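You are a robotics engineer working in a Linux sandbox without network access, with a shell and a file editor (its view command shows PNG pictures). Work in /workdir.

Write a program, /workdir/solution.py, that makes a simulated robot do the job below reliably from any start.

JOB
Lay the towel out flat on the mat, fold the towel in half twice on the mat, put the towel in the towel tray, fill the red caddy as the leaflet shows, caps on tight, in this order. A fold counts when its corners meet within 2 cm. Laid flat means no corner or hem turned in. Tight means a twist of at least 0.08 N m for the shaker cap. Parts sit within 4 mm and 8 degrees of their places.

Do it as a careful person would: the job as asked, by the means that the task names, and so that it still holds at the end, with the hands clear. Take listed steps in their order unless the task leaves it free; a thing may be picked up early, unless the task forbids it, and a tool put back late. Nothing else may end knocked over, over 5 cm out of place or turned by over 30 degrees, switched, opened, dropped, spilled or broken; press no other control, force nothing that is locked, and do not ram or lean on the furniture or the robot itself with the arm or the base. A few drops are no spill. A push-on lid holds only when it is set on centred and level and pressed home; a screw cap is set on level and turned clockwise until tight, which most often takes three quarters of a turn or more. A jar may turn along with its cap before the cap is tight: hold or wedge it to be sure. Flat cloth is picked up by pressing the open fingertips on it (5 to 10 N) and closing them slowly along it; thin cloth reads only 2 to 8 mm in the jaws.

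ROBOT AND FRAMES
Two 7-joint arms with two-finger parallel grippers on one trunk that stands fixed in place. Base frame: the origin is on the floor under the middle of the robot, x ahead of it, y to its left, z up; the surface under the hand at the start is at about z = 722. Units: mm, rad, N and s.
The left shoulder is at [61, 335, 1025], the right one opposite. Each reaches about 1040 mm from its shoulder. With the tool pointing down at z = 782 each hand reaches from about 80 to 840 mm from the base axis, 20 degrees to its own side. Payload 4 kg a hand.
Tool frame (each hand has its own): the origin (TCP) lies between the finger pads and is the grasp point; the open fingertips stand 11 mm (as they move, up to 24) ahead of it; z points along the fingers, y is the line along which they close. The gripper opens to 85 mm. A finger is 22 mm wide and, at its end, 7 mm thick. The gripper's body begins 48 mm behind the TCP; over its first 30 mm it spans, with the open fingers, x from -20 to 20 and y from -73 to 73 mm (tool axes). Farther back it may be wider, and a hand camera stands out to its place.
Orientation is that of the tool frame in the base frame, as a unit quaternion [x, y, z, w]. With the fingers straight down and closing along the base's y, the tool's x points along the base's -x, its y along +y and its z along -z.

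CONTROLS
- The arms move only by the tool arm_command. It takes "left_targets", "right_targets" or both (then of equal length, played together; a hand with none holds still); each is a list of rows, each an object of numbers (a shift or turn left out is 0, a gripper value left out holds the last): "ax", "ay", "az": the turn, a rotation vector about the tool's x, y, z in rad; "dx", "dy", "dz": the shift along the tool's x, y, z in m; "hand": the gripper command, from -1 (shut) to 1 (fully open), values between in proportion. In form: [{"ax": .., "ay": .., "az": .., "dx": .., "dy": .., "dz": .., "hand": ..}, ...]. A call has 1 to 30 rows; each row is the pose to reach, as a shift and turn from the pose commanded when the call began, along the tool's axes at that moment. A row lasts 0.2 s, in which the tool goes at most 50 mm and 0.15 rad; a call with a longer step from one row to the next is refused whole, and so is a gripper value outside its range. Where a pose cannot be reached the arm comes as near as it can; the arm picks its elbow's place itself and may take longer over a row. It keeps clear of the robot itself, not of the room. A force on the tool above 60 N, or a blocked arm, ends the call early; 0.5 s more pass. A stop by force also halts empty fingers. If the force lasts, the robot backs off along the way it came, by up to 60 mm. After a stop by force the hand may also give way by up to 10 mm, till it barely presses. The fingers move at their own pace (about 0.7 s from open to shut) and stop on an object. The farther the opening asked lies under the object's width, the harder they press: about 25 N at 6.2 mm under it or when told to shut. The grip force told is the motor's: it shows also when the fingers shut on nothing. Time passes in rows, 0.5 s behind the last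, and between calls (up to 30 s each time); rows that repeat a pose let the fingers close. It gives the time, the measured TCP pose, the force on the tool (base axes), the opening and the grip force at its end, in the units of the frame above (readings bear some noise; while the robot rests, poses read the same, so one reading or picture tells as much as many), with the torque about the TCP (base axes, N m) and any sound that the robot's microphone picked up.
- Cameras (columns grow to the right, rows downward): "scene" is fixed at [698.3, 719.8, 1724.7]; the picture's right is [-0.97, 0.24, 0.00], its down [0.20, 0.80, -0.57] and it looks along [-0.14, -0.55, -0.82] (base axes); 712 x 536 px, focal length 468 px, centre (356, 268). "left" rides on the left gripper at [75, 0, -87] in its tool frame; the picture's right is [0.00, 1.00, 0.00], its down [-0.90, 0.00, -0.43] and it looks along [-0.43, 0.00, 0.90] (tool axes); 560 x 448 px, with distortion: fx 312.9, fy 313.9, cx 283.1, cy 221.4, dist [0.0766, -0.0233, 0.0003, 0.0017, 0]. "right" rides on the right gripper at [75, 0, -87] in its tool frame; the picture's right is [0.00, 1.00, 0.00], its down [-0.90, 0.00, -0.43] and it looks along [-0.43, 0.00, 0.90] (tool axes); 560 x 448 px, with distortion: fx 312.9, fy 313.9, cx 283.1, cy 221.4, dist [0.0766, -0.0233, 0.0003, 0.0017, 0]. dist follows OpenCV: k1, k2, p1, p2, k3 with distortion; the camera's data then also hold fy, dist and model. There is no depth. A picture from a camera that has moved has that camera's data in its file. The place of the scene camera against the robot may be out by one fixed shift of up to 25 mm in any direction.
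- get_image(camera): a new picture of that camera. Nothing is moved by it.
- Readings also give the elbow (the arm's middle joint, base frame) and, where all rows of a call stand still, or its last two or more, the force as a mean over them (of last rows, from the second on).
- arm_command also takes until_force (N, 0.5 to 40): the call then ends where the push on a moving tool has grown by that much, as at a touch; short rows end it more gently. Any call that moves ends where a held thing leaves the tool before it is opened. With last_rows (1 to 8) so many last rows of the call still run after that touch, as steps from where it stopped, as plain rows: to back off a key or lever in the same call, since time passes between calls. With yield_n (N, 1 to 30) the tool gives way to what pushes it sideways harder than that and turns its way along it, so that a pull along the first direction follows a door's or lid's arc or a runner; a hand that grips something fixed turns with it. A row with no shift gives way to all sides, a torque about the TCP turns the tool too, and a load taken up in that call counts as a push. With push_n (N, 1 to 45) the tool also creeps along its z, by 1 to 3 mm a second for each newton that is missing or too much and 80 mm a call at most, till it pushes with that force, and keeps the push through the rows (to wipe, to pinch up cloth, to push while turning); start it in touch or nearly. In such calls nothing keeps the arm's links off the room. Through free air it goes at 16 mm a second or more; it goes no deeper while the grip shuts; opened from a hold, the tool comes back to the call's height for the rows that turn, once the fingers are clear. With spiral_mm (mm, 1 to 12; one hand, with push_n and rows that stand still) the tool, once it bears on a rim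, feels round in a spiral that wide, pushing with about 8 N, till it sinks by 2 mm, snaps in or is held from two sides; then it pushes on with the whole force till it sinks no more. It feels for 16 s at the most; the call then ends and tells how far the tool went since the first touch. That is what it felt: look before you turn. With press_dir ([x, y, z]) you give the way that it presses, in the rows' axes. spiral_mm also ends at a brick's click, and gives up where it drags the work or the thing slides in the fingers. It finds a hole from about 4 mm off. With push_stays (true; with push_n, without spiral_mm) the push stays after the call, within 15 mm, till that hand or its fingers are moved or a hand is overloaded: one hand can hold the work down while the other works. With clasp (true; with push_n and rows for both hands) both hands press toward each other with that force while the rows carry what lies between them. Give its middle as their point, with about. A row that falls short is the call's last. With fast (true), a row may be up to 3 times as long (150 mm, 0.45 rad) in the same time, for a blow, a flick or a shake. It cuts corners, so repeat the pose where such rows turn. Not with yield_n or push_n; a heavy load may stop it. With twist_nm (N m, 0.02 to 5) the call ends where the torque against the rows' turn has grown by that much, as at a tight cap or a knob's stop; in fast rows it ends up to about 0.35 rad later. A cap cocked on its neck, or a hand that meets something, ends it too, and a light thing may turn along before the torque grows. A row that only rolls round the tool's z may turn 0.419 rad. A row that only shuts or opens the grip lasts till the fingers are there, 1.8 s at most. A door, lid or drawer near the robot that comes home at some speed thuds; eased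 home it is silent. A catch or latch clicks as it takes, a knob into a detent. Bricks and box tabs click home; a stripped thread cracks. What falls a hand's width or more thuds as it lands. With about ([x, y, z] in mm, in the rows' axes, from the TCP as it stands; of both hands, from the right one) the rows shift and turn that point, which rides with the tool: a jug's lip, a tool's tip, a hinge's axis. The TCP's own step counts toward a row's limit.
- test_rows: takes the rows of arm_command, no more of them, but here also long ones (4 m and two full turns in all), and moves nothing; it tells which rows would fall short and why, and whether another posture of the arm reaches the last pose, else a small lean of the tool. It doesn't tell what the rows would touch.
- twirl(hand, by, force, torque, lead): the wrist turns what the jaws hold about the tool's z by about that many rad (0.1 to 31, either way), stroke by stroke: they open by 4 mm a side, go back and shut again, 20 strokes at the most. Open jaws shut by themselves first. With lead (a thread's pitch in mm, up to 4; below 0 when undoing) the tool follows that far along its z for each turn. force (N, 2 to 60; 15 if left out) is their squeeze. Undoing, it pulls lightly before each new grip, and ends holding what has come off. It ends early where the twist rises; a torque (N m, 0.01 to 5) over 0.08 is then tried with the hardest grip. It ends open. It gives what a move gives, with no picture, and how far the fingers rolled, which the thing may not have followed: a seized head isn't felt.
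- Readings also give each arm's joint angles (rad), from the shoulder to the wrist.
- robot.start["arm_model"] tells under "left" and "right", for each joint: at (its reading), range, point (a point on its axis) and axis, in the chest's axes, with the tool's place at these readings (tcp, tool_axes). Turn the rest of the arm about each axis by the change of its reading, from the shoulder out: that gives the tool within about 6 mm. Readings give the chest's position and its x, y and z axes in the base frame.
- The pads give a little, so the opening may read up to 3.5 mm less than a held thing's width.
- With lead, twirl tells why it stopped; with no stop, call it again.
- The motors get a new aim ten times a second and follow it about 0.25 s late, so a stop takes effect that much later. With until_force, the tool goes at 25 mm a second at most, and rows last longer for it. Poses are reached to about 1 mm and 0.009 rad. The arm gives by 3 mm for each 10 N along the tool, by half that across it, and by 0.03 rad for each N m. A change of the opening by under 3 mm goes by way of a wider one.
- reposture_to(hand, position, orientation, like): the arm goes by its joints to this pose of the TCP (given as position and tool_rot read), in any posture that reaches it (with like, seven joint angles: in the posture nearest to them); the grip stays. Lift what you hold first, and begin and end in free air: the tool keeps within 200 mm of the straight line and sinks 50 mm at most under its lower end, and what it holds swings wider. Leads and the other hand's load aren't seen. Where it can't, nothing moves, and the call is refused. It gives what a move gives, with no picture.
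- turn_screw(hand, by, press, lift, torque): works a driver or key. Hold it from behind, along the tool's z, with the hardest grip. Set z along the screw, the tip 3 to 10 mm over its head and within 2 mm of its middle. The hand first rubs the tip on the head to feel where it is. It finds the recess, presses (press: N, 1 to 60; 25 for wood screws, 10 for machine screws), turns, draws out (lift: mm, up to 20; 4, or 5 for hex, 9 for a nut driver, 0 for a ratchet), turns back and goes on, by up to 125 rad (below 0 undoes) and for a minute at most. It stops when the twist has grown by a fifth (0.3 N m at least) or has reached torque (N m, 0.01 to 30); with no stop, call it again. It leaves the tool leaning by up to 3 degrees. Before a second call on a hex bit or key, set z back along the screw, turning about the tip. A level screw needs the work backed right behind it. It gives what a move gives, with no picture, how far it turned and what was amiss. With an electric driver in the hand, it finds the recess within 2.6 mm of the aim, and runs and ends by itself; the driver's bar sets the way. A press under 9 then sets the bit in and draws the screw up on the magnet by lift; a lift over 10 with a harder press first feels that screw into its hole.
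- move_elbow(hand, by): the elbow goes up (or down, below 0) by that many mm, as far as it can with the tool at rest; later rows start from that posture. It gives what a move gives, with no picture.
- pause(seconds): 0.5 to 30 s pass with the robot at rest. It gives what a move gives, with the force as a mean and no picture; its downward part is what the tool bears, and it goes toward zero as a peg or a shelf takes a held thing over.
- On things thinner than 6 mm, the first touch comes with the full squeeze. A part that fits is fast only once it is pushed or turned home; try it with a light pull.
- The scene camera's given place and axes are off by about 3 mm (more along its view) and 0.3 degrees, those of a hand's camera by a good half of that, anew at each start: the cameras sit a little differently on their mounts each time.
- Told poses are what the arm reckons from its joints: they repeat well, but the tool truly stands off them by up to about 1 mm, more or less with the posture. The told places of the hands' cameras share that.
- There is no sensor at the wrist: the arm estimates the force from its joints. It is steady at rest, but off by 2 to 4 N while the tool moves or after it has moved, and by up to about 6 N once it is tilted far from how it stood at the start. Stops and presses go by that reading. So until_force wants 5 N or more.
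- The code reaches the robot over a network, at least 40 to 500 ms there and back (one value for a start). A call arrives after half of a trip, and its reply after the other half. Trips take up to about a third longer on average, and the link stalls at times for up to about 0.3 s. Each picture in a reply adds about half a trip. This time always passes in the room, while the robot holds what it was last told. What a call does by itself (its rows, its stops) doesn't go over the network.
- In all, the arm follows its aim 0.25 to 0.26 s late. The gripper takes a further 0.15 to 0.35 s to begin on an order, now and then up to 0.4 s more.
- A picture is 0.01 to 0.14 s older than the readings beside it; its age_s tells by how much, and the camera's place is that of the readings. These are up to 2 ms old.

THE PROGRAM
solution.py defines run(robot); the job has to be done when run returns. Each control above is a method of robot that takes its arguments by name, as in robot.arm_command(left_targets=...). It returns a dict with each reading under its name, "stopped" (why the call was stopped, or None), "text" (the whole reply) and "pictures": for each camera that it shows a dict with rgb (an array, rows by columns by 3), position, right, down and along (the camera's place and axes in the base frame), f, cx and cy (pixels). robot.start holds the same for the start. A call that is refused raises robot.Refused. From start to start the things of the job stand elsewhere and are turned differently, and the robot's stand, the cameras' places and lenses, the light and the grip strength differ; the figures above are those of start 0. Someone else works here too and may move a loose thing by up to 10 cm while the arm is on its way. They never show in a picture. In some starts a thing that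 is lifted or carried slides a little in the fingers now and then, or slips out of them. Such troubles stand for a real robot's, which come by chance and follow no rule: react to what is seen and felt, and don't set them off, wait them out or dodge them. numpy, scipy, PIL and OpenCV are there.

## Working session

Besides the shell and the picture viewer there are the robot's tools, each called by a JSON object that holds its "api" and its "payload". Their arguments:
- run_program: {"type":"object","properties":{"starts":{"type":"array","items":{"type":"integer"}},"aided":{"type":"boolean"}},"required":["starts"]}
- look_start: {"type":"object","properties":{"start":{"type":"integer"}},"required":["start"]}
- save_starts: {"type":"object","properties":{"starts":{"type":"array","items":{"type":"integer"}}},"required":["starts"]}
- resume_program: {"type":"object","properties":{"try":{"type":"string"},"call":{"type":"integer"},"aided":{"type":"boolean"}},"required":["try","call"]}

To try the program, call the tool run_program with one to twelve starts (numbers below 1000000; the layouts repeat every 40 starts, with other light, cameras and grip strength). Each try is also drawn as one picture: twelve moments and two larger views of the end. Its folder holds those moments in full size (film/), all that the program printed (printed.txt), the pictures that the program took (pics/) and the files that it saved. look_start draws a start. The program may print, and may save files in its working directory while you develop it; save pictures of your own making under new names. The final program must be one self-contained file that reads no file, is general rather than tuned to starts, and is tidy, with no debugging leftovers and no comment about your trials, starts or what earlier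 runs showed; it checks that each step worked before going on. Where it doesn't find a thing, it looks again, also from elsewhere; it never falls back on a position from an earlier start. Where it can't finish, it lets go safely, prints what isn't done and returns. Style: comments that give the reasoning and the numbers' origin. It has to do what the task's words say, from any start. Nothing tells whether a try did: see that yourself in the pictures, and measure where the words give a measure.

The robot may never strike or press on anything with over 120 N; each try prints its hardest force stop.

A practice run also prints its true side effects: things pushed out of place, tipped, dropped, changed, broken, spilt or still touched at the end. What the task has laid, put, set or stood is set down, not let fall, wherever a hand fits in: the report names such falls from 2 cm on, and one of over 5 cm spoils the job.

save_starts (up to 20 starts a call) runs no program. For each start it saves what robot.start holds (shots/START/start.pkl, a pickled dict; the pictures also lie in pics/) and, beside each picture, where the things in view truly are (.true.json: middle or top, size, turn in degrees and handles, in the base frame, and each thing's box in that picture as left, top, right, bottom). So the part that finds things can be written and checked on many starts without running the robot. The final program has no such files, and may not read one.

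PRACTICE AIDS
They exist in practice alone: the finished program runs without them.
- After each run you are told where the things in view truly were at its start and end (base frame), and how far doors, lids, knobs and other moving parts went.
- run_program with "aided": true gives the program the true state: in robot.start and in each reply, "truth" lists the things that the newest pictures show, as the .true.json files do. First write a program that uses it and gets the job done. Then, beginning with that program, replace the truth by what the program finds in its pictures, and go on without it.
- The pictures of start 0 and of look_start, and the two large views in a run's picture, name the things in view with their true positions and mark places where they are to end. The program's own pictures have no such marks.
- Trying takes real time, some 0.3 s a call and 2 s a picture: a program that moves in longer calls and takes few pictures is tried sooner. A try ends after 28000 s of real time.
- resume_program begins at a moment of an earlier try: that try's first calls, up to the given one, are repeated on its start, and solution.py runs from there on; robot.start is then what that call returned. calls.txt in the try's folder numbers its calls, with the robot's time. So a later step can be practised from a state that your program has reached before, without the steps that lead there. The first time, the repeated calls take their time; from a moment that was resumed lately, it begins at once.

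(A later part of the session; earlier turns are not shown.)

```bash
cd /workdir; cat src/d_towel.py
```

```text
class Outline:
    """The towel's border as one picture shows it, anticlockwise with a point every 2 mm."""

    def __init__(self, view, near=None, z=MAT_Z + 2.0):
        lines = [view.on_plane(c, z)[:, :2] for c in contours_of(yellowness(view.rgb), 300.0)]
        # The roll of hazard tape is yellow too, but covers less than half of this area.
        lines = [line for line in lines if abs(area_of(line)) > 6000.0
                 and (near is None or np.linalg.norm(line - near, axis=1).min() < 300.0)]
        if not lines:
            raise Setback("the towel isn't in view")
        self.points = resampled(lines[0], 2.0)
        self.cut = view.hidden(view.project(np.c_[self.points, np.full(len(self.points), z)]))
        self.area = area_of(self.points)
        self.middle = self.points.mean(0)

    def tips(self):
        return [i for i in tips_of(self.points, 12, 2.25) if not self.cut[i]]

    def stretch(self, index, first, last):
        """The points from `first` to `last` mm along the border from point `index`; below 0 goes backward."""
        steps = np.arange(first, last, 2.0 * np.sign(last)) / 2.0
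        return self.points[(index + steps.astype(int)) % len(self.points)]

    def marks(self):
        """Indices of the points farthest out toward the corners of the smallest enclosing rectangle."""
        along = np.radians(cv2.minAreaRect(self.points.astype(np.float32))[2])
        return [int(np.argmax(self.points @ heading(along + np.pi / 4 + k * np.pi / 2))) for k in range(4)]

    def quad(self):
        """The corners at which the lines along the four sides cross."""
        count, lines = len(self.points), []
        for a, b in zip(self.marks, np.roll(self.marks, -1)):
            lines.append(fit_line(self.points[np.arange(a + 6, a + max((b - a) % count - 6, 12)) % count]))
        return np.array([crossing(lines[k - 1], lines[k]) for k in range(4)])

    def side(self, way, corners=None):
        """The two corners, anticlockwise, of the side that faces `way`."""
        corners = self.quad if corners is None else corners
        return max(zip(corners, np.roll(corners, -1, 0)), key=lambda ends: -left_of(unit(ends[1] - ends[0])) @ way)

    def size(self):
        """The lengths of the two sides along x and of the two along y."""
        return [[norm(np.subtract(*self.side(way * sign))) for sign in (1.0, -1.0)] for way in (LEFT, AHEAD)]

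    def flaw(self, way):
        """The widest gap between the quad and the border on the half that faces `way`. A corner or a
        hem that is turned in leaves one."""
        frame = resampled(np.repeat(self.quad, 3, 0), 3.0)
        frame = np.vstack([frame, self.quad])
        frame = frame[(frame - self.middle) @ way > 0.0]
        return float(np.linalg.norm(frame[:, None] - self.points, axis=2).min(1).max())

    def mismatch(self, way, depth, width):
        """How far the corners of a towel that is folded toward `way` lie apart at the most. Folded
        truly it is `depth` deep and `width` wide. A layer that reaches further does so at the other's
        cost, so that counts twice."""
        a, b = self.side(way)
        along = unit(b - a)
        across, deep = (self.points - (a + b) / 2) @ along, (self.points - a) @ left_of(along)
        sideways = max(np.ptp(across[deep > 0.7 * depth]) - width, 0.0) if deep.max() > 0.8 * depth else depth
        return max(float(np.hypot(2.0 * (deep[across * sign > 0.25 * width].max(initial=0.0) - depth), sideways))
                   for sign in (1.0, -1.0))


def inward(hand, lean):
    """Fingers swung toward the other arm and a little ahead, the camera outside and below."""
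    way = -SIDE[hand] * 1.3
    return tool(way + np.pi, heading(way) * lean)


class Cloth:
    """What the hands do with cloth, wherever it lies."""

    def __init__(self, arms):
        self.arms = arms

    def tip(self, hand):
        pos, rot = self.arms.pose(hand)
        return pos + rot[:, 2] * FINGERTIP

    def holds(self, hand):
        return 0.6 < self.arms.width(hand) < 25.0       # empty jaws read up to 0.4 mm, a single layer about 1.5

    def check_hold(self, hands):
        for hand in hands:
            if not self.holds(hand):
                raise Setback("the %s hand doesn't hold the towel" % hand)

    def holding(self, hand, tip, yaw, lean=(0.0, 0.0), way=None, room=0.0):
        """The pose with the fingertips' lower edge at `tip`; they are 22 mm wide. The fingers lean further
        along `way` (else away from the shoulder) as far as the reach demands, also `room` mm back along them."""
        kin = self.arms.kin[hand]
        way = unit((tip - kin.shoulder)[:2]) if way is None else way
        for more in sorted(np.arange(-1.3, 1.31, 0.05), key=abs):
            rot = tool(yaw, lean + way * more)
            pos = tip + UP * 11.0 * abs(rot[2, 0]) - rot[:, 2] * FINGERTIP
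            if all(kin.reaches(pos - rot[:, 2] * back, rot) for back in (0.0, room)):
                return pos, rot
        raise Setback("the %s hand can't reach the towel at %s" % (hand, np.round(tip)))

    def pinching(self, hand, xy, yaw, splay=0.0, z=MAT_Z):
        """The pose for a pinch. The fingers lean only about the line they close along, so that both
        tips meet the mat."""
        return self.holding(hand, at(xy, z + 2.0), yaw, heading(yaw) * splay, heading(yaw), 60.0)

    def pinch(self, poses, shifts=None, opening=PINCH_OPENING, push=7.0):
        """Presses open fingertips on the cloth and shuts them slowly. shifts: how a hand moves per mm
        that a finger closes."""
        arms, widths = self.arms, np.r_[opening, opening, np.linspace(opening, 0.0, 6), 0.0, 0.0]
        arms.travel({h: (p - r[:, 2] * 55.0, r) for h, (p, r) in poses.items()}, {h: opening for h in poses})
        if not arms.move_both({h: (p + UP * 10.0, r) for h, (p, r) in poses.items()}, step=5.0, until_force=14.0):
            raise Setback("the fingers met something hard above the towel")
        arms.move_both(poses, step=5.0)
        arms.play({h: [(at(p[:2] + (shifts[h] * (opening - w) / 2 if shifts else 0.0), arms.pos(h)[2]), r) for w in widths]
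                   for h, (p, r) in poses.items()}, {h: widths for h in poses}, push_n=push)
        self.check_hold(poses)

    def unpinch(self, shifts, slack):
        """The pinch backward: pressing on, the fingers spread the gathered cloth again and draw it
        `slack` mm further."""
        arms, opening = self.arms, PINCH_OPENING + 4.0
        widths = np.r_[0.0, 0.0, 0.0, np.linspace(0.0, opening, 6), opening, opening]
        arms.play({h: [(arms.pos(h) + at(shift, 0.0) * w * (0.5 + slack / opening), arms.pose(h)[1]) for w in widths]
                   for h, shift in shifts.items()}, {h: widths for h in shifts}, push_n=5.0)

    def rise(self, hands, by):
        """Up, and back toward the shoulder where an outstretched arm has no room to go straight up."""
        arms, goals = self.arms, {}
        for hand in hands:
            pos, rot = arms.pose(hand)
            back = at(unit((arms.kin[hand].shoulder - pos)[:2]), 0.0)
            ends = [pos + UP * by + back * d for d in (0.0, 15.0, 30.0, 60.0, 90.0)]
            goals[hand] = (next((p for p in ends if arms.kin[hand].reaches(p, rot)), ends[-1]), rot)
        arms.move_both(goals)

    def sweep(self, stations, step=35.0):
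        """The hands through stations (each a pose per hand) without a halt, in step, holding the towel."""
        arms, paths = self.arms, {h: [] for h in stations[0]}
        for station in stations:
            starts = {h: path[-1] if path else arms.pose(h) for h, path in paths.items()}
            rows = max(len(arms.line(h, *station[h], step, starts[h])) for h in paths)
            for h in paths:
                paths[h] += arms.line(h, *station[h], step, starts[h], rows)
        if not arms.play(paths) and any(norm(arms.pos(h) - path[-1][0]) > 8.0 for h, path in paths.items()):
            raise Setback("the arms stopped short with the towel")
        self.check_hold(paths)

    def edge_carrier(self, way, leans):
        """A function that gives both hands' poses for a place of the held edge's middle and a height. The
        edge is turned square to `way` by the given share. leans(z): how each hand's fingers lean there."""
        half = (self.tip("left") - self.tip("right"))[:2] / 2
        spin = wrap(angle_of(left_of(way)) - angle_of(half), np.pi)
        yaws = {h: yaw_and_lean(self.arms.pose(h)[1])[0] for h in HANDS}

        def station(xy, z, share=1.0):
            spun = turn(UP * spin * share)[:2, :2]
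            return {h: self.holding(h, at(xy + spun @ half * SIDE[h], MAT_Z + z), yaws[h] + spin * share, lean)
                    for h, lean in zip(HANDS, leans(z))}
        return station

    def between_tips(self):
        return (self.tip("left") + self.tip("right"))[:2] / 2

    def lay_down(self, end, way, hang, leans):
        """Lifts the held fold till the towel hangs `hang` mm long, and lays it down traveling along `way`,
        so that the middle between the fingertips comes to `end`. The way is 75 mm longer than the
        towel and begins shallow: that draws the hems out behind, where they would else curl under."""
        centre, station, first = self.between_tips(), self.edge_carrier(way, leans), end - way * (hang + 75.0)
        self.sweep([station(centre, 50.0, 0.0), station(centre, hang + 35.0, 0.0)], 30.0)
        self.sweep([station((centre + first) / 2, hang + 40.0, 0.5), station(first, hang + 22.0)], 30.0)
        self.sweep([station(first + way * 5.0, hang + 12.0), station(first + way * 95.0, hang - 35.0),
                    station(end - way * 55.0, 45.0), station(end - way * 25.0, 14.0)], 25.0)
        self.sweep([station(end - way * 12.0, 8.0), station(end, 4.0)], 8.0)
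        self.release(way, 44.0)

    def release(self, way, opening):
        """Opens while going on along `way`, so that the rear finger stays put and pushes no layer back."""
        arms, widths = self.arms, np.linspace(0.0, opening, 5)
        arms.play({h: [(arms.pos(h) + at(way * w / 2, w / 10), arms.pose(h)[1]) for w in widths] for h in HANDS},
                  {h: widths for h in HANDS})
        self.rise(HANDS, 90.0)


class Towel(Cloth):
    """Spreads, folds and stows the towel with both hands."""

    def __init__(self, arms, mat):
        super().__init__(arms)
        self.mat = mat
        # Parts may stand on the mat's left, so the towel's lane runs along the mat's right edge.
        self.lane = mat[1] - MAT_SIZE[1] / 2 + TOWEL[1] / 2 + 20.0
        # Nearer than this the hands would crowd the trunk.
        self.near = max(mat[0] - MAT_SIZE[0] / 2 + 15.0, 317.0)
        self.place = vec(self.near + TOWEL[0] / 2, self.lane)   # the flat towel's middle
        self.hub = vec(590.0, self.lane)    # where both arms reach high and low
        self.tried = []

    def park(self, hand):
        return vec(430.0, self.lane + SIDE[hand] * 380.0, 1080.0), tool(0.0)

    def survey(self, centre, distance, hand="left", z=MAT_Z + 2.0):
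        """The whole outline from above."""
        arms = self.arms
        for _ in range(3):
            # From the side the left camera has the towel's length across its picture.
            yaw = 0.0 if hand == "right" else -np.pi / 2 if centre[1] < self.mat[1] else None
            arms.travel({hand: arms.look_pose(hand, at(centre, z), distance, yaw, 135.0),
                         OTHER[hand]: self.park(OTHER[hand])}, {h: FULL_OPEN for h in HANDS})
            outline = Outline(arms.look(hand), centre, z)
            if not outline.cut.any():
                break
            centre, distance = outline.middle, min(distance + 70.0, 640.0)
        return outline

    def put_down(self):
        """Lowers what the hands hold onto the near part of the lane and lets go."""
        arms, spot = self.arms, vec(self.near + 130.0, self.lane - 20.0)
        holders = [h for h in HANDS if self.holds(h)]
        for hand in HANDS:
            if hand not in holders:
                if arms.pos(hand)[2] < 850.0:
                    self.rise([hand], 120.0)
                arms.travel({hand: self.park(hand)}, {hand: FULL_OPEN})
        if not holders:
            return
        if min(arms.pos(h)[2] for h in holders) > MAT_Z + 90.0:
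            half = np.clip(norm(arms.pos("left") - arms.pos("right")) / 2 - 10.0, 80.0, 170.0) * (len(holders) - 1)
            for xy, z in ((spot + AHEAD * 110.0, max(arms.pos(holders[0])[2] - 280.0, 880.0)), (spot, MAT_Z + 45.0)):
                arms.travel({h: self.holding(h, at(xy + LEFT * SIDE[h] * half, z), *yaw_and_lean(inward(h, 0.5)))
                             for h in holders})
        arms.grip(holders, 60.0)
        self.rise(holders, 130.0)

    # From a heap to a towel held by a short edge.

    def lift_heap(self, outline, obstacles, floor=MAT_Z):
        """The left hand takes the heap near its rim, since a towel hung by its rim has one clearly
        lowest corner. Places where it has missed before count as worse."""
        arms, shoulder = self.arms, self.arms.kin["left"].shoulder[:2]
        inner = [p + left_of(unit(q - p)) * 22.0 for p, q in zip(outline.points[::4], np.roll(outline.points, -4, 0)[::4])]
        polygon = outline.points.astype(np.float32)
        inner = [p for p in inner if cv2.pointPolygonTest(polygon, tuple(map(float, p)), True) > 19.0] or [outline.middle]

        def cost(xy):
            nearest = np.linalg.norm(obstacles[:, :2] - xy, axis=1).min(initial=1e3)
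            return (norm(xy - shoulder) + 0.7 * abs(xy[1] - outline.middle[1]) + 3.0 * max(70.0 - nearest, 0.0)
                    + sum(200.0 for p in self.tried if norm(p - xy) < 45.0))
        for xy, aside in itertools.product(sorted(inner, key=cost), (0.0, 0.7, -0.7)):
            yaw = angle_of(xy - shoulder) + aside
            try:
                pos, rot = self.pinching("left", xy, yaw, z=floor)
            except Setback:
                continue
            if all(hand_clearance(pos - rot[:, 2] * back, rot, 60.0, obstacles) > 8.0 for back in (0.0, 40.0, 80.0)):
                break
        else:
            raise Setback("the hand has no room at the towel")
        self.tried.append(xy)
        arms.travel({"left": (pos - rot[:, 2] * 130.0, rot)}, {"left": 60.0})
        self.pinch({"left": (pos, rot)}, opening=60.0)
        # Up over the heap's middle, so that the towel peels off and sweeps over nothing beside it.
        middle = (xy + outline.middle) / 2
        self.sweep([{"left": self.holding("left", at(p, z), yaw)} for p, z in
                    ((xy, 830.0), (middle, 980.0), (0.75 * middle + 0.25 * self.hub, 1180.0))])
        arms.travel({"left": (at(self.hub, HANG_Z), inward("left", 1.2))})
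        self.check_hold(["left"])

    def lowest_point(self, views):
        """The towel's point that is lowest as seen from the line between the cameras: all pictures
< truncated lines 274-294 >
...amera a little under the corner."""
        arms, rot = self.arms, inward(taker, 1.5)
        camera_z = guess - 12.0
        for _ in range(3):
            views = []
            for side in (0.0, -70.0, 70.0):
                pos = at(self.hub, camera_z + 69.0) - rot[:, 2] * 190.0 + rot[:, 1] * side
                arms.travel({taker: (pos, rot)}, {taker: FULL_OPEN})
                views.append(arms.look(taker))
            try:
                tip = self.lowest_point(views)
            except Setback:     # a towel that is still folded hangs short
                camera_z, tip = min(camera_z + 130.0, HANG_Z - 150.0), None
                continue
            if -30.0 < tip[2] - camera_z < 45.0:
                break
            camera_z = max(tip[2] - (20.0 if tip[2] > camera_z else 40.0), 900.0)
        if tip is None:
            raise Setback("the hanging towel isn't in view")
        return tip

    def take_lowest_corner(self, taker, guess):
        arms, rot = self.arms, inward(taker, 1.5)
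        for attempt in range(3):
            tip = self.lowest_corner(taker, guess)
            guess = tip[2]
            goal = tip + UP * (15.0 + 3.0 * attempt) + rot[:, 2] * 3.0
            arms.play({taker: arms.route(taker, [(goal - rot[:, 2] * 100.0, rot), (goal, rot)], 30.0)})
            arms.grip(taker, 0.0)
            if self.holds(taker):
                return
            arms.move(taker, goal - rot[:, 2] * 100.0, grip=FULL_OPEN)
        raise Setback("the fingers missed the towel's lowest corner")

    def find_diagonal(self):
        """Hand over hand to the lowest corner, till the hands hold opposite corners. Those are 500 mm
        apart and the long edge is only 400, so the taut length tells. Returns a width just short of it."""
        arms, holder, guess = self.arms, "left", HANG_Z - 335.0

        def level(width):
            return {h: (at(self.hub + vec(-40.0, SIDE[h] * width / 2), 1220.0), inward(h, 0.8)) for h in HANDS}
        for handover in range(7):
            taker = OTHER[holder]
            self.take_lowest_corner(taker, guess)
            apart = norm(arms.pos("left") - arms.pos("right"))
            # Level first, so that an end which is let go doesn't fall over the other hand.
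            arms.move_both(level(max(apart - 15.0, 160.0)))
            # The first grip is a pinch beside the rim, which would leave its corner bunched.
            if handover and apart > 365.0 and all(self.holds(h) for h in HANDS):
                arms.move_both(level(520.0), step=7.0, until_force=6.0)
                width = norm(arms.pos("left") - arms.pos("right")) - 7.0
                if all(self.holds(h) for h in HANDS) and width > 440.0:
                    return width
            if not self.holds(taker):
                taker, holder = holder, taker
            arms.move_both(level(max(0.6 * apart, 160.0)))
            arms.grip(holder, 60.0)
            arms.travel({holder: (at(self.hub + vec(-60.0, SIDE[holder] * 280.0), 1120.0), inward(holder, 1.2)),
                         taker: (at(self.hub, HANG_Z), inward(taker, 1.2))})
            holder, guess = taker, HANG_Z - 418.0
            self.check_hold([holder])
        raise Setback("the hands didn't get to opposite corners")

    def corner_grasp(self, hand, tip, along, inside):
        """A pinch beside a corner, closing along the edge. The inner finger stays put while the outer
        one gathers the corner, so the edge between the hands isn't strained."""
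        xy = tip + (along + inside) * CORNER_INSET + along * (PINCH_OPENING / 2 - 4.0)
        return self.pinching(hand, xy, wrap(angle_of(left_of(along)) + 0.8, np.pi) - 0.8)    # about 0 or -pi/2

    def change_to_edge(self, width):
        """Held by its diagonal, the towel hangs as two triangles. Their tips are drawn out on the
        mat, and the right hand changes to the one that shares a short edge with the left hand's corner."""
        arms = self.arms
        y, x = self.lane - 20.0, max(self.mat[0] - 200.0, 380.0)

        def held(x, left, right):
            return {h: (vec(x, y + SIDE[h] * width / 2, z), inward(h, 0.5)) for h, z in zip(HANDS, (left, right))}
        self.sweep([held(x + 250.0, 1000.0, 1000.0)], 45.0)
        self.sweep([held(x + 215.0, 945.0, 945.0), held(x + 60.0, 850.0, 830.0), held(x, 840.0, 795.0)], 30.0)
        arms.grip("right", 50.0)
        self.rise(["right"], 130.0)
        # In a 295 x 395 mm towel that corner lies 177 mm along the diagonal and 236 mm off it.
        expected = vec(x + 160.0, y + width / 2 - 165.0)
        arms.travel({"right": arms.look_pose("right", at(expected, MAT_Z), 300.0, 0.5)}, {"right": FULL_OPEN})
        outline = Outline(arms.look("right"), expected)
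        tips = [i for i in outline.tips() if norm(outline.points[i] - expected) < 110.0]
        if not tips:
            raise Setback("the towel's third corner isn't in view")
        index = max(tips, key=lambda i: outline.points[i] @ vec(0.85, 0.5))
        along = fit_line(outline.stretch(index, 10.0, 70.0))[1]
        self.pinch({"right": self.corner_grasp("right", outline.points[index], along, left_of(along))}, {"right": along})
        arms.move("right", (arms.pos("right") + arms.pos("left")) / 2 + vec(40.0, -70.0, 60.0))

    # Laying it flat.

    def draw_flat(self, way, width, first=False):
        """Hangs the towel by the held edge and draws it over the mat along `way`: the held edge leads, and
        the drag straightens the rest. At the first pass the left hand has its corner by the very tip,
        taken in the air, and only lets go."""
        arms = self.arms
        hang, across, yaw = (TOWEL[0], LEFT, 0.0) if way[0] else (TOWEL[1], -AHEAD, -np.pi / 2)
        # Behind each other, the near hand leans to pass under the far arm.
        aloft = {"left": vec(0.3, 0.0 if way[0] else -0.5), "right": vec(0.3 if way[0] else 0.0, 0.0)}
        pinched, drag = (["right"], 0.0) if first else (HANDS, 60.0)
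        end = self.place + LEFT * 20.0 * first + way * (hang / 2 - CORNER_INSET)
        # Where the towel is hung: clear of the trunk, and within both arms' reach.
        hung = (np.clip(end[0] - way[0] * 400.0, 380.0, 620.0) - end[0]) * way[0] if way[0] else -hang / 2

        def held(along, z, width, leans=None):
            return {h: self.holding(h, at(end + way * along + across * SIDE[h] * width / 2, MAT_Z + z), yaw,
                                    leans[h] if leans else aloft[h] * (z > 100.0 or not way[0]),
                                    heading(yaw) if h in pinched and z < 100.0 else None) for h in HANDS}
        self.sweep([held(hung, 0.63 * hang, width - 12.0), held(hung, hang + 35.0, width - 4.0)], 45.0)
        # A taut edge lets the towel hang without pleats.
        arms.move_both(held(hung, hang + 35.0, 262.0 if first else width + 35.0), step=4.0, until_force=6.0)
        width = norm(self.tip("left") - self.tip("right")) - 5.0
        leans = {h: yaw_and_lean(rot)[1] for h, (_, rot) in held(0.0, 3.0, width + 60.0).items()}
        start = -hang - (60.0 if way[0] else 40.0)
        self.sweep([held(start, hang + 5.0, width)], 30.0)
        # The hem first brushes the mat, which turns it back. Coming down steeply it would curl under.
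        self.sweep([held(start + 8.0, hang - 12.0, width), held(start + 50.0, hang - 38.0, width),
                    held(start + 110.0, hang - 115.0, width),
                    held(-drag - 70.0, 55.0, width, leans), held(-drag, 26.0, width, leans)], 30.0)
        # Landing inward lays the tips that stick out of the pinches outward.
        self.sweep([held(-drag, 13.0, width - 10.0, leans), held(-drag, 3.0, width - 24.0, leans)], 8.0)
        if first:
            arms.grip("left", 50.0)
        self.unpinch({h: across * SIDE[h] for h in pinched}, 15.0)
        if drag:    # the pressed fingertips draw out what has turned under at the held edge
            arms.play({h: arms.line(h, arms.pos(h) + at(way * drag, 0.0), step=20.0) for h in HANDS}, push_n=5.0)
        self.rise(HANDS, 110.0)

    def take_edge(self, outline, way):
        """Pinches both corners of the edge that faces `way`. Of a long edge, the left hand takes the near one."""
        right, left = sorted(outline.side(way, outline.points[outline.marks]), key=lambda p: p @ (LEFT - AHEAD))
        if norm(left - right) < TOWEL[1] - 40.0:    # any nearer, and the hands would meet
            raise Setback("the towel's edge is turned in too far")
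        along = unit(left - right)
        inside = left_of(along) * -np.sign(left_of(along) @ way)
        self.pinch({"right": self.corner_grasp("right", right, along, inside),
                    "left": self.corner_grasp("left", left, -along, inside)}, {"right": along, "left": -along})
        self.rise(HANDS, 120.0)

    def lay_flat(self):
        """From the hanging heap to a flat towel; returns its outline."""
        self.change_to_edge(self.find_diagonal())
        self.draw_flat(AHEAD, 194.0, first=True)    # the short edge less what the two grips have gathered
        return self.smooth()

    def smooth(self):
        """Further passes till the towel is flat. What hangs free comes out clean, so each pass holds an edge
        that is clean already. A corner that hanging hasn't freed is caught in itself, and is taken in hand."""
        end, before, crosswise = 1.0, {1.0: 0.0, -1.0: 0.0}, False
        for passes_left in range(6, -1, -1):
            outline = self.survey(self.place, 480.0)
            (lengths, widths), flaws = outline.size(), {e: outline.flaw(AHEAD * e) for e in (1.0, -1.0)}
            if min(lengths) > TOWEL[0] - 9.0 and max(abs(w - TOWEL[1]) for w in widths) < 9.0 and max(flaws.values()) < 7.0:
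                return outline
            narrow = min(widths) < TOWEL[1] - 30.0 or outline.area < 0.8 * np.prod(TOWEL)
            if not passes_left or (narrow and crosswise) or lengths[1] < TOWEL[0] - 30.0:
                raise Setback("the towel doesn't lie flat")
            # The twist in the left hand's first grip often leaves the whole left edge turned over.
            crosswise = narrow
            if not crosswise:
                caught = flaws[-end] > 7.0 and abs(flaws[-end] - before[-end]) < 4.0
                end, before = -end if caught else min(flaws, key=lambda e: flaws[e] + 6.0 * (e == end)), flaws
            way = -LEFT if crosswise else AHEAD * end
            self.take_edge(outline, way)
            self.draw_flat(way, norm(self.tip("left") - self.tip("right")) - 2.0)

    # Folding.

    def lift_middle(self, outline, left, opening, inset, splay, push, shift=0.0):
        """Each hand pinches the middle of a side (the left hand that which faces `left`), and the fold
        line rises as a ridge. Lifted, the two halves hang side by side and their corners meet by themselves."""
        ends = {h: np.mean(outline.side(left * SIDE[h]), 0) + shift for h in HANDS}
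        out = {h: unit(ends[h] - ends[OTHER[h]]) for h in HANDS}
        self.pinch({h: self.pinching(h, ends[h] - out[h] * inset, angle_of(out[h]), -splay) for h in HANDS},
                   opening=opening, push=push)
        self.settle(HANDS)

    def settle(self, hands):
        """Four layers read under 5 mm. Jaws that read over 6 are jammed on a flat patch of the top layer,
        and the layers in the ridge under it are loose. A little twist buckles that patch."""
        arms = self.arms
        jammed = [h for h in hands if arms.width(h) > 6.0]
        if jammed:
            arms.play({h: [(arms.pos(h) + UP * 3.0, arms.pose(h)[1] @ turn(UP * roll)) for roll in
                           (0.1, 0.2, 0.3, 0.18, 0.06, -0.06, -0.18, -0.3, -0.2, -0.1, 0.0)] for h in jammed})

    def fold_first(self, flat, tolerance):
        """Along x, so that the hems end near the robot. Returns the outline."""
        x = max(self.near + 65.0, 390.0)
        self.lift_middle(flat, LEFT, PINCH_OPENING, 14.0, 0.0, 7.0, AHEAD * -2.3)
        leans = [yaw_and_lean(self.arms.pose(h)[1])[1] for h in HANDS]
        # A pinch gathers half its opening of each hanging half.
        self.lay_down(vec(x + 175.0, self.lane), AHEAD, 175.0, lambda z: leans)
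        once = self.survey(vec(x + 100.0, self.lane), 380.0)
        if once.mismatch(AHEAD, 199.0, 296.0) > tolerance:
            raise Setback("the corners don't meet after the first fold")
        return once

    def fold_second(self, once, tray, tolerance):
        """Along y, so that the fold ends facing the tray. Returns the outline. The hands work one behind
        the other, 145 mm apart, so they splay; aloft the near one also leans to pass under the far arm."""
        end = vec(max(tray[0][0], 420.0), self.mat[1] - 140.0)
        self.lift_middle(once, -AHEAD, 60.0, 26.0, 0.22, 9.0, LEFT * 1.0)
        self.lay_down(end, -LEFT, 120.0, lambda z: (vec(0.35, -0.3 * (z > 60.0)), vec(-0.22, 0.0)))
        twice = self.survey(end + LEFT * 45.0, 330.0)
        if twice.mismatch(-LEFT, 148.0, 200.0) > tolerance:
            raise Setback("the corners don't meet after the second fold")
        return twice

    # Into the tray.

    def take_fold(self, folded, band, leans):
        """Both hands take the second fold, where all layers are joined. The inner finger pins the towel
        `band` mm from it. The outer one, tilted lower, scoops the fold up against it. The near hand
        goes first and then leans out of the other's way."""
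        near, far = folded.side(-LEFT)
        along, opening, tilt = unit(far - near), band + 14.0, 0.2
        inside = left_of(along)
        for hand, corner, lean in zip(HANDS, (near, far), leans):
            toward = along * SIDE[hand]
            tip = at(corner + toward * 20.0 + inside * (band - opening / 2), MAT_Z + 2.0 + tilt * opening / 2)
            yaw = angle_of(-toward)
            self.pinch({hand: self.holding(hand, tip, yaw, inside * tilt, toward, 60.0)}, {hand: inside}, opening, 8.0)
            self.sweep([{hand: self.holding(hand, self.tip(hand) + UP * 7.0, yaw, lean)}])

    def stow(self, folded, tray):
        """Draws the towel by its fold over the tray's rim, like a sledge. It stays nearly level all the
        way, so its layers hardly slide. Returns its outline in the tray."""
        centre, way, band = tray[0], -left_of(heading(tray[1])), 26.0
        leans = (vec(0.2, -0.6), vec(-0.15, 0.0))
        self.take_fold(folded, band, leans)
        station = self.edge_carrier(way, lambda z: leans)
        # The rim stands 105 mm before the middle and 24 mm high; the fingertips pass 26 mm above it.
        self.sweep([station(self.between_tips() + way * 25.0, 25.0, 0.3), station(centre - way * 135.0, 50.0),
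                    station(centre - way * 80.0, 50.0), station(centre + way * 5.0, 42.0),
                    station(centre + way * (80.0 - band), 12.0)], 20.0)
        self.release(way, 30.0)
        return self.survey(centre, 330.0, "right", TRAY_FLOOR + 4.0)
```

```bash
cd /workdir; sed -n 268,298p src/d_towel.py; echo ------; cat dev/e31.py; echo ------; cat dev/tdbg.py; echo ------; cat dev/e20.py; echo -----; cat dev/dbg.py; cat dev/mk.sh dev/sum.sh
```

```text
                    ((xy, 830.0), (middle, 980.0), (0.75 * middle + 0.25 * self.hub, 1180.0))])
        arms.travel({"left": (at(self.hub, HANG_Z), inward("left", 1.2))})
        self.check_hold(["left"])

    def lowest_point(self, views):
        """The towel's point that is lowest as seen from the line between the cameras: all pictures
        show that same point, so its place is sharp."""
        origin = views[0].origin
        level = at(unit(self.hub - origin[:2]), 0.0)

        def elevation(points):
            return (points[:, 2] - origin[2]) / ((points - origin) @ level)
        points = carve(views, grid(at(self.hub - 150.0, HANG_Z - 540.0), at(self.hub + 150.0, HANG_Z - 100.0), 4.0))
        if len(points) < 200:
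            raise Setback("the hanging towel isn't in view")
        # Specks that hang free of the towel aren't part of it.
        cells = np.round((points - points.min(0)) / 4.0).astype(int)
        solid = np.zeros(cells.max(0) + 1, bool)
        solid[tuple(cells.T)] = True
        labels = ndimage.label(ndimage.binary_dilation(solid), np.ones((3, 3, 3)))[0][tuple(cells.T)]
        points = points[labels == np.argmax(np.bincount(labels))]
        rough = points[np.argmin(elevation(points))]
        points = np.vstack([rough, carve(views, grid(rough - 21.0, rough + 21.0, 1.5))])
        return np.median(points[elevation(points) < elevation(points).min() + 0.008], axis=0)

    def lowest_corner(self, taker, guess):
        """Three pictures from side by side, with the camera a little under the corner."""
        arms, rot = self.arms, inward(taker, 1.5)
        camera_z = guess - 12.0
        for _ in range(3):
            views = []
------
def flat_pinch(T,h,xy,yaw,lean,op,push):
    A=T.arms; p,r=T.holding(h,at(xy,MAT_Z+3),yaw,lean); ws=np.r_[op,op,np.linspace(op,0,8),0,0]
    def back(w): return r[:,2]*(FINGERTIP-tips_ahead(w))
    A.travel({h:(p+back(op)+UP*50,r)},{h:op})
    A.move(h,p+back(op)+UP*8,step=8.0,until_force=14.0); A.move(h,p+back(op),step=4.0)
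    A.play({h:[(p+back(w),r) for w in ws]},{h:ws},push_n=push,press_dir=(r.T@-UP).tolist())
def body(robot):
    A,T=resumed(robot); o=Outline(A.look('left')); k=variant(); tray=(T.mat+vec(-90,-395),0.0); end=vec(max(tray[0][0],420),T.mat[1]-140)
    C=own(); FLAT[0]=C; R=sorted(np.argsort(C[:,1])[:2]); 
    ORDER[:]=json.load(open('/workdir/runs/062_start0/outl.json'))[-1]['order']
    if k<2:
        T.lift_middle(o,-AHEAD,60.0,26.0,0.22,9.0,LEFT*(5.5,-5.5)[k])
        T.lay_down(end,-LEFT,120.0,lambda z:(vec(0.35,-0.3*(z>60)),vec(-0.22,0.0)))
    else:
        near,far=(np.mean(o.side(-AHEAD*SIDE[h]),0) for h in HANDS); u=unit(far-near)
        flat_pinch(T,'left',near+u*22,angle_of(u),u*1.0,80.0,9.0); A.picture('left')
        flat_pinch(T,'right',far-u*26,angle_of(u),-u*0.22,80.0,9.0); A.picture('right')
        log('R w',[A.width(h) for h in HANDS])
        T.lay_down(end,-LEFT,110.0,lambda z:(vec(0.6,-0.3*(z>60)),vec(-0.22,0.0)))
    tw=T.survey(end+LEFT*45,330.0); tw.mismatch(-LEFT,148.0,200.0)
    T.stow(tw,tray).mismatch(-LEFT,148.0,200.0)
------
import traceback,json
trace(Towel,'lift_heap','find_diagonal','change_to_edge','draw_flat','take_edge','lift_middle','take_fold','put_down','lay_down')
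trace(Kit,'set_aside','calibrate')
def own(): return np.array(TRUTH['towel']['own_corners'])
def state():
    C=own(); d=sorted(norm(C[i]-C[j]) for i in range(4) for j in range(i)); e=sorted(norm((C[i]-C[j])[:2]) for i in range(4) for j in range(i))
    return 'd3',R0(d),'d2',R0([e[1],e[-1]]),TRUTH['towel']['lies_open'],round(TRUTH['towel']['top_z']-722)
ORDER=[0,1,2,3]
def stack():
    C=own(); d=max(norm(a-b) for a in C for b in C)
    if d>200:
        right=sorted(np.argsort(C[:,1])[:2],key=lambda i:-C[i,2]); left=[min((j for j in range(4) if j not in right),key=lambda j:abs(norm(FLAT[0][j]-FLAT[0][i])-295)) for i in right]
        far=[FLAT[0][i][0]>FLAT[0][:,0].mean() for i in right]
        if far[0]: right=right[::-1]; left=left[::-1]
        ORDER[:]=[right[0],right[1],left[1],left[0]]
        return ['pairs',R0((C[left[1]]-C[left[0]])[:2]),R0((C[right[1]]-C[right[0]])[:2])]
    C=C[ORDER]; return [round(d),str(R0(C[:,:2]-C[:,:2].mean(0))).replace(', ',','),'dz',R0(np.ptp(C[:,2])),'top',round(TRUTH['towel']['top_z']-722)]
FLAT=[None]
_sv=Towel.survey
def _survey(self,centre,distance,*a,**k):
    o=_sv(self,centre,distance,*a,**k)
    if distance==480.0: FLAT[0]=own()
    if distance==480.0: log('R flat',R0(np.ravel(o.size())),R0([o.flaw(AHEAD),o.flaw(-AHEAD)]),round(o.area/120000,3),*state()[4:],'err',R0([np.linalg.norm(o.quad-c[:2],axis=1).min() for c in own()]))
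    else: log('R seen',int(distance),R0(np.ravel(o.size())),*(stack() if distance<400 and FLAT[0] is not None else state()))
    DUMP.append(dict(n=_N[0],distance=distance,points=o.points.tolist(),own=own().tolist(),order=[int(i) for i in ORDER],top=TRUTH['towel']['top_z'])); json.dump(DUMP,open('outl.json','w'))
    return o
DUMP=[]
Towel.survey=_survey
_mm=Outline.mismatch
def _mis(self,way,depth,width):
    r=_mm(self,way,depth,width); log('R mis',round(r),R0([depth,width])); return r
Outline.mismatch=_mis
_st=Towel.settle
def _settle(self,hands):
    w=[self.arms.width(h) for h in hands]; _st(self,hands); log('R w',w,[self.arms.width(h) for h in hands] if max(w)>6 else '')
Towel.settle=_settle
def setup(robot):
    A=Arms(robot); views=[]
    for x in (420,720):
        A.travel({'left':A.look_pose('left',vec(x,330,MAT_Z),540,0.0),'right':A.look_pose('right',vec(x,-170,MAT_Z),540,0.0)})
        views+=[A.look(h) for h in HANDS]
    mat=find_mat(views); T=Towel(A,mat); K=Kit(A,mat)
    K.caddy=find_caddy(views)
    near=mat+vec(-90,-395); A.travel({'right':A.look_pose('right',at(near,TRAY_TOP),520,0.0,135.0)}); tray=find_tray(A.look('right'),near+(30,-20))
    log('R tray',tray and (R0(tray[0]-near),round(tray[1],2)))
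    A.travel({'right':T.park('right')})
    if K.caddy is None: K.scan()
    if K.caddy is not None: K.calibrate()
    return A,T,K,Outline(views[2],z=735.0).middle,(near,0.0)
def run(robot):
    try: body(robot)
    except Exception: log('R EXC',traceback.format_exc()[-300:].replace('\n','|'))
def resumed(robot):
    s=dict(robot.start); s.update(robot.pause(seconds=0.5)); s['pictures']={}
    for h in HANDS+('scene',):
        r=robot.get_image(camera=h); s['pictures'][h]=r['pictures'][h]
        for t in r.get('truth') or []: TRUTH[t['name']]=t
    robot.start=s; A=Arms(robot); return A,Towel(A,vec(*TRUTH['mat']['top'][:2]))
def variant():
    k=int(open('/workdir/dev/counter.txt').read()); open('/workdir/dev/counter.txt','w').write(str(k+1)); return k
------
def body(robot):
    A,T,K,heap,tray=setup(robot); log('R mat',R0(T.mat))
    done=0
    for k in range(4):
        try:
            o=T.survey(heap,420.0,z=735.0)
            T.lift_heap(o,np.zeros((0,3)))
            o=T.stow(T.fold_second(T.fold_first(T.lay_flat(),60.0),tray,60.0),tray); o.mismatch(-LEFT,148.0,200.0); return
        except Setback as e:
            log('R SETBACK',e); T.put_down(); heap=vec(T.near+190,T.lane)
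-----


import time as _time
_play=Arms.play
_T0=_time.time()
_LOG=open('log.txt','w')
TRUTH={}
def log(*a):
    print(*a,file=_LOG,flush=True)
def R0(v): return np.round(np.asarray(v,float)).astype(int).tolist()
def R1(v): return np.round(np.asarray(v,float),1).tolist()
_N=[0]
def _dplay(self,paths,grips=None,**o):
    ok=_play(self,paths,grips,**o)
    s=' '.join('%s %s>%s w%.1f F%s'%(h[0],R0(p[-1][0]),R0(self.last[h+'_position']),self.width(h),R0(self.last[h+'_contact_force'])) for h,p in paths.items())
    ex=[l for l in self.last['text'].split('\n') if ':' not in l[:30] or 'sound' in l or 'heard' in l or 'stopped' in l]
    ex=[l.replace('approached as far as the arm can','')[:200] for l in ex if 'joints allow' not in l]
    log('  [%.0f|%.0f] n%d'%(self.last['time'],_time.time()-_T0,max(len(p) for p in paths.values())),s.replace(', ',','),o or '',ex or '')
    return ok
Arms.play=_dplay
def _dpic(self,camera):
    r=self.robot.get_image(camera=camera)
    for t in r.get('truth') or []: TRUTH[t['name']]=t
    t=truth_of(r,'towel'); _N[0]+=1
    log('  pic',_N[0],camera,*(['T',str(R0(t['own_corners'])).replace(', ',','),t['lies_open'],t['top_z']] if t and _TOWEL[0] else []))
    return r['pictures'][camera]
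_TOWEL=[True]
Arms.picture=_dpic
_rep=Arms.reposture
def _drep(self,hand,pos,rot):
    q=self.last[hand+'_joint angles']; ok=_rep(self,hand,pos,rot); log('  reposture',hand,R0(pos),q,'>',self.last[hand+'_joint angles'],ok); return ok
Arms.reposture=_drep
def truth_of(rep,name):
    for t in rep.get('truth') or []:
        if t['name']==name: return t
def _short(r):
    if isinstance(r,np.ndarray): return R1(r) if r.size<13 else 'array%s'%(r.shape,)
    if isinstance(r,float): return round(r,2)
    if isinstance(r,(list,tuple)): return [_short(x) for x in r][:8]
    if isinstance(r,dict): return {k:_short(v) for k,v in r.items()}
    if isinstance(r,(bool,int,str,np.bool_,type(None))): return r
    return getattr(r,'name',type(r).__name__)
def trace(cls,*names):
    for n in names:
        def mk(f,n):
            def g(self,*a,**k):
                log('>',n,*[_short(x) for x in a if not callable(x)])
                r=f(self,*a,**k); log('<',n,_short(r)); return r
            return g
        setattr(cls,n,mk(getattr(cls,n),n))
cd /workdir; cat src/[a-y]_*.py dev/dbg.py "$@" > solution.py; python3 -m py_compile solution.py && echo built
cd /workdir; date; n=${2:-$(ls runs | tail -1 | cut -d_ -f1)}; for d in runs/${n}_*; do echo "== ${d#runs/} $(grep -o '^  \[[0-9|]*\]' $d/log.txt | tail -1) $(grep -c reposture $d/log.txt)rp $(grep -c 'out of reach' $d/log.txt)oor"; grep -E "${1:-^R}" $d/log.txt | cut -c1-${3:-150} | sed 's/, /,/g'; done
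```

```bash
cd /workdir; cat src/b_view.py src/c_table.py
```

```text
class View:
    """One picture with the geometry of its camera."""

    def __init__(self, picture):
        self.rgb = np.asarray(picture["rgb"], np.float32)
        self.origin = vec(*picture["position"])
        axes = np.array([picture[k] for k in ("right", "down", "along")], float)
        u, _, vt = np.linalg.svd(axes)
        self.axes = u @ vt
        self.matrix = np.array([[picture["f"], 0.0, picture["cx"]],
                                [0.0, picture.get("fy", picture["f"]), picture["cy"]], [0.0, 0.0, 1.0]])
        self.dist = np.array(picture.get("dist", np.zeros(5)), float)
        self.height, self.width = self.rgb.shape[:2]
        self.last_row = 420.0       # below this the gripper, or what it holds, is in the way

    def corrected(self, error):
        """The same picture with the camera shifted (mm) and turned (mm at 300 mm) in its own axes."""
        view = copy.copy(self)
        view.origin, view.axes = self.origin + error[:3] @ self.axes, turn(error[3:] / 300.0) @ self.axes
        return view

    def project(self, points):
        """Pixels of base-frame points; points behind the camera land far outside the picture."""
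        local = (np.asarray(points, float) - self.origin) @ self.axes.T
        depth = np.maximum(local[..., 2], 1e-3)
        x, y = np.clip(local[..., 0] / depth, -1.6, 1.6), np.clip(local[..., 1] / depth, -1.6, 1.6)
        k1, k2, p1, p2, k3 = self.dist
        r2 = x * x + y * y
        radial = 1.0 + np.minimum(r2, 1.6) * (k1 + np.minimum(r2, 1.6) * (k2 + np.minimum(r2, 1.6) * k3))
        u = x * radial + 2 * p1 * x * y + p2 * (r2 + 2 * x * x)
        v = y * radial + p1 * (r2 + 2 * y * y) + 2 * p2 * x * y
        return np.stack([u * self.matrix[0, 0] + self.matrix[0, 2],
                         v * self.matrix[1, 1] + self.matrix[1, 2]], -1)

    def rays(self, pixels):
        pixels = np.asarray(pixels, np.float64).reshape(-1, 1, 2)
        flat = cv2.undistortPoints(pixels, self.matrix, self.dist).reshape(-1, 2)
        rays = np.c_[flat, np.ones(len(flat))] @ self.axes
        return rays / np.linalg.norm(rays, axis=1, keepdims=True)

    def on_plane(self, pixels, z):
        rays = self.rays(pixels)
        return self.origin + rays * ((z - self.origin[2]) / np.minimum(rays[:, 2], -1e-3))[:, None]

    def colours(self):
        return colours_of(self.rgb)

    def towel_mask(self):
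        """Yellow pixels in or near a broad yellow patch. The room's yellow posts are under 17 pixels wide."""
        def disc(size):
            return cv2.getStructuringElement(cv2.MORPH_ELLIPSE, (size, size))
        yellow = (yellowness(cv2.GaussianBlur(self.rgb, (0, 0), 0.8)) > 0).astype(np.uint8)
        return cv2.dilate(yellow & cv2.dilate(cv2.erode(yellow, disc(17)), disc(81)), np.ones((3, 3)))

    def colours_at(self, points):
        """The colour in which the picture shows each point, and whether it shows it at all."""
        pixels = self.project(points)
        seen = ~self.hidden(pixels)
        u, v = (np.where(seen, pixels[..., i] + 0.5, 0.0).astype(int) for i in (0, 1))
        return np.where(seen, self.colours[v, u], OTHER_COLOUR), seen

    def hidden(self, pixels):
        """Where a hand's camera sees nothing of the table: past its border or behind the open fingers."""
        u, v = pixels[..., 0], pixels[..., 1]
        fingers = (v > 252.0) & (np.abs(u - self.matrix[0, 2]) > 98.0)
        return (u < 2.0) | (u > self.width - 3.0) | (v < 2.0) | (v > self.last_row) | fingers


def yellowness(rgb):
    """Above 0 on yellow: red and green about equal, and both well over blue. Overexposed yellow pales."""
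    r, g, b = rgb[..., 0], rgb[..., 1], rgb[..., 2]
    over_blue = 0.76 * g + 0.8 * np.maximum(g - 215.0, 0.0) - b - 4.0
    return np.minimum(np.minimum(over_blue, 3.0 * (g - 0.66 * r)), 3.0 * (1.16 * r - g))


def contours_of(score, least=30.0):
    """Outer borders of the regions where a picture of scores is above 0, to a third of a pixel,
    the largest first."""
    fine = cv2.resize(cv2.GaussianBlur(score, (0, 0), 0.6), None, fx=3, fy=3, interpolation=cv2.INTER_LINEAR)
    found = cv2.findContours((fine > 0).astype(np.uint8), cv2.RETR_EXTERNAL, cv2.CHAIN_APPROX_NONE)[0]
    found = sorted((c for c in found if cv2.contourArea(c) > 9 * least), key=cv2.contourArea, reverse=True)
    return [(c[:, 0] - 1.0) / 3.0 for c in found]


def area_of(polygon):
    return 0.5 * float(np.sum(polygon[:, 0] * np.roll(polygon[:, 1], -1) - polygon[:, 1] * np.roll(polygon[:, 0], -1)))


def resampled(polygon, step):
    """A closed line with evenly spaced points, anticlockwise."""
    polygon = ndimage.uniform_filter1d(polygon, 3, axis=0, mode="wrap")
    closed = np.vstack([polygon, polygon[:1]])[::1 if area_of(polygon) > 0 else -1]
    along = np.r_[0.0, np.cumsum(np.linalg.norm(np.diff(closed, axis=0), axis=1))]
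    marks = np.arange(0.0, along[-1], step)
    return np.stack([np.interp(marks, along, closed[:, i]) for i in (0, 1)], 1)


def tips_of(line, span, widest):
    """Indices of the outward points of an anticlockwise line whose angle, taken `span` points to
    either side, is under `widest`."""
    before, after = np.roll(line, span, 0) - line, np.roll(line, -span, 0) - line
    angle = np.arctan2(after[:, 0] * before[:, 1] - after[:, 1] * before[:, 0], np.sum(after * before, 1))
    angle = angle % (2 * np.pi)
    return np.flatnonzero((angle < widest) & (angle == ndimage.minimum_filter1d(angle, span + 1, mode="wrap")))


def fit_line(points):
    """A point and the direction of the line through most of the points; outliers lose their weight."""
    weights = np.ones(len(points))
    for _ in range(6):
        middle = weights @ points / weights.sum()
        along = np.linalg.svd((points - middle) * np.sqrt(weights)[:, None], full_matrices=False)[2][0]
        weights = 1.0 / (1.0 + ((points - middle) @ left_of(along) / 1.5) ** 2)
    return middle, along * np.sign(along @ (points[-1] - points[0]) + 1e-9)


def crossing(a, b):
    """Where two lines, each a point and a direction, cross."""
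    return a[0] + a[1] * ((b[0] - a[0]) @ left_of(b[1])) / (a[1] @ left_of(b[1]))


def carve(views, points):
    """Those points that no picture shows beside the towel and all but one show on it. Far things
    that are yellow too shift between the pictures, and so drop out."""
    seen = np.zeros(len(points), int)
    for view in views:
        mask, pixels = view.towel_mask, view.project(points)
        u, v = (np.clip(np.round(pixels[:, i]).astype(int), 0, n - 1) for i, n in ((0, view.width), (1, view.height)))
        on = (mask[v, u] > 0) & (np.abs(pixels - np.c_[u, v]).max(1) < 1.0)
        keep = on | view.hidden(pixels)
        points, seen = points[keep], (seen + on)[keep]
    return points[seen >= max(len(views) - 1, min(len(views), 2))]


def grid(low, high, step):
    return np.stack(np.meshgrid(*(np.arange(a, b, step) for a, b in zip(low, high)), indexing="ij"), -1).reshape(-1, len(low))


class Chart:
    """A level window on the table. x grows with the row and y with the column."""

    def __init__(self, low, high, step):
        self.low, self.step = vec(*low), step
        self.xy = np.stack(np.meshgrid(np.arange(low[0], high[0], step), np.arange(low[1], high[1], step),
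                                       indexing="ij"), -1)

    def sample(self, view, image, z):
        """A picture's values on the plane at height z, and where that plane is seen."""
        pixels = view.project(np.dstack([self.xy, np.full(self.xy.shape[:2], z)])).astype(np.float32)
        return cv2.remap(image, pixels[..., 0], pixels[..., 1], cv2.INTER_LINEAR), ~view.hidden(pixels)


def find_mat(views):
    """The middle of the blue mat. Its edges are where the share of blue drops, so things on it don't matter."""
    chart = Chart((150.0, -450.0), (1050.0, 550.0), 3.0)
    blue = np.zeros(chart.xy.shape[:2], bool)
    for view in views:
        r, b = view.rgb[..., 0], view.rgb[..., 2]
        score, seen = chart.sample(view, 0.8 * b - r - 8.0, MAT_Z)
        blue |= seen & (score > 0)
    labels, count = ndimage.label(ndimage.binary_opening(blue, iterations=3))
    if count == 0:
        return None
    blue = labels == 1 + np.argmax(np.bincount(labels.ravel())[1:])
    ends = [np.flatnonzero(blue.sum(axis) > 90.0 / chart.step)[[0, -1]] for axis in (1, 0)]
    ends = chart.low[:, None] + np.array(ends) * chart.step
    return ends.mean(1) if np.all(np.abs(ends[:, 1] - ends[:, 0] - MAT_SIZE) < 40.0) else None


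def rim_of(centre, yaw, more=0.0, count=12):
    """Points along each of the four sides of the tray's rim, `more` mm further out."""
    along = np.linspace(-0.85, 0.85, count)
    sides = [np.c_[np.full(count, a), along] for a in (-1, 1)] + [np.c_[along, np.full(count, a)] for a in (-1, 1)]
    return centre + np.array(sides) * (TRAY_SIZE / 2 + more) @ turn(UP * yaw)[:2, :2].T


def find_tray(view, near):
    """The tray's middle and the heading of its long side, or None. Its rim is lighter than the
    table on all four sides, which no other edge in view is."""
    chart = Chart(near - 330.0, near + 330.0, 1.5)
    light, seen = chart.sample(view, np.log(view.rgb.mean(2) + 10.0), TRAY_TOP)

    def best(centres, yaws, play):
        rim = ndimage.maximum_filter(light, play)
        found = []
        for yaw in yaws:
            on, off = (tuple(np.moveaxis(np.clip((centres[:, None, None] + rim_of(0.0, yaw, more) - chart.low) / chart.step + 0.5,
                                                 0, len(light) - 1).astype(int), -1, 0)) for more in (0.0, play + 4.0))
            sides = np.mean(np.clip(rim[on] - light[off], -0.2, 0.5) * seen[off], 2)
            scores = sides.min(1) + sides.mean(1)
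            found.append((scores.max() / 2, centres[scores > scores.max() - 0.02].mean(0), yaw))
        return max(found, key=lambda find: find[0])
    _, centre, yaw = best(grid(near - 150.0, near + 150.0, 6.0), np.arange(-1.57, 1.57, 0.05), 5)
    score, centre, yaw = best(grid(centre - 9.0, centre + 9.0, 1.0), yaw + np.arange(-0.06, 0.061, 0.01), 1)
    return (centre, float(wrap(yaw, np.pi))) if score > 0.12 else None
```

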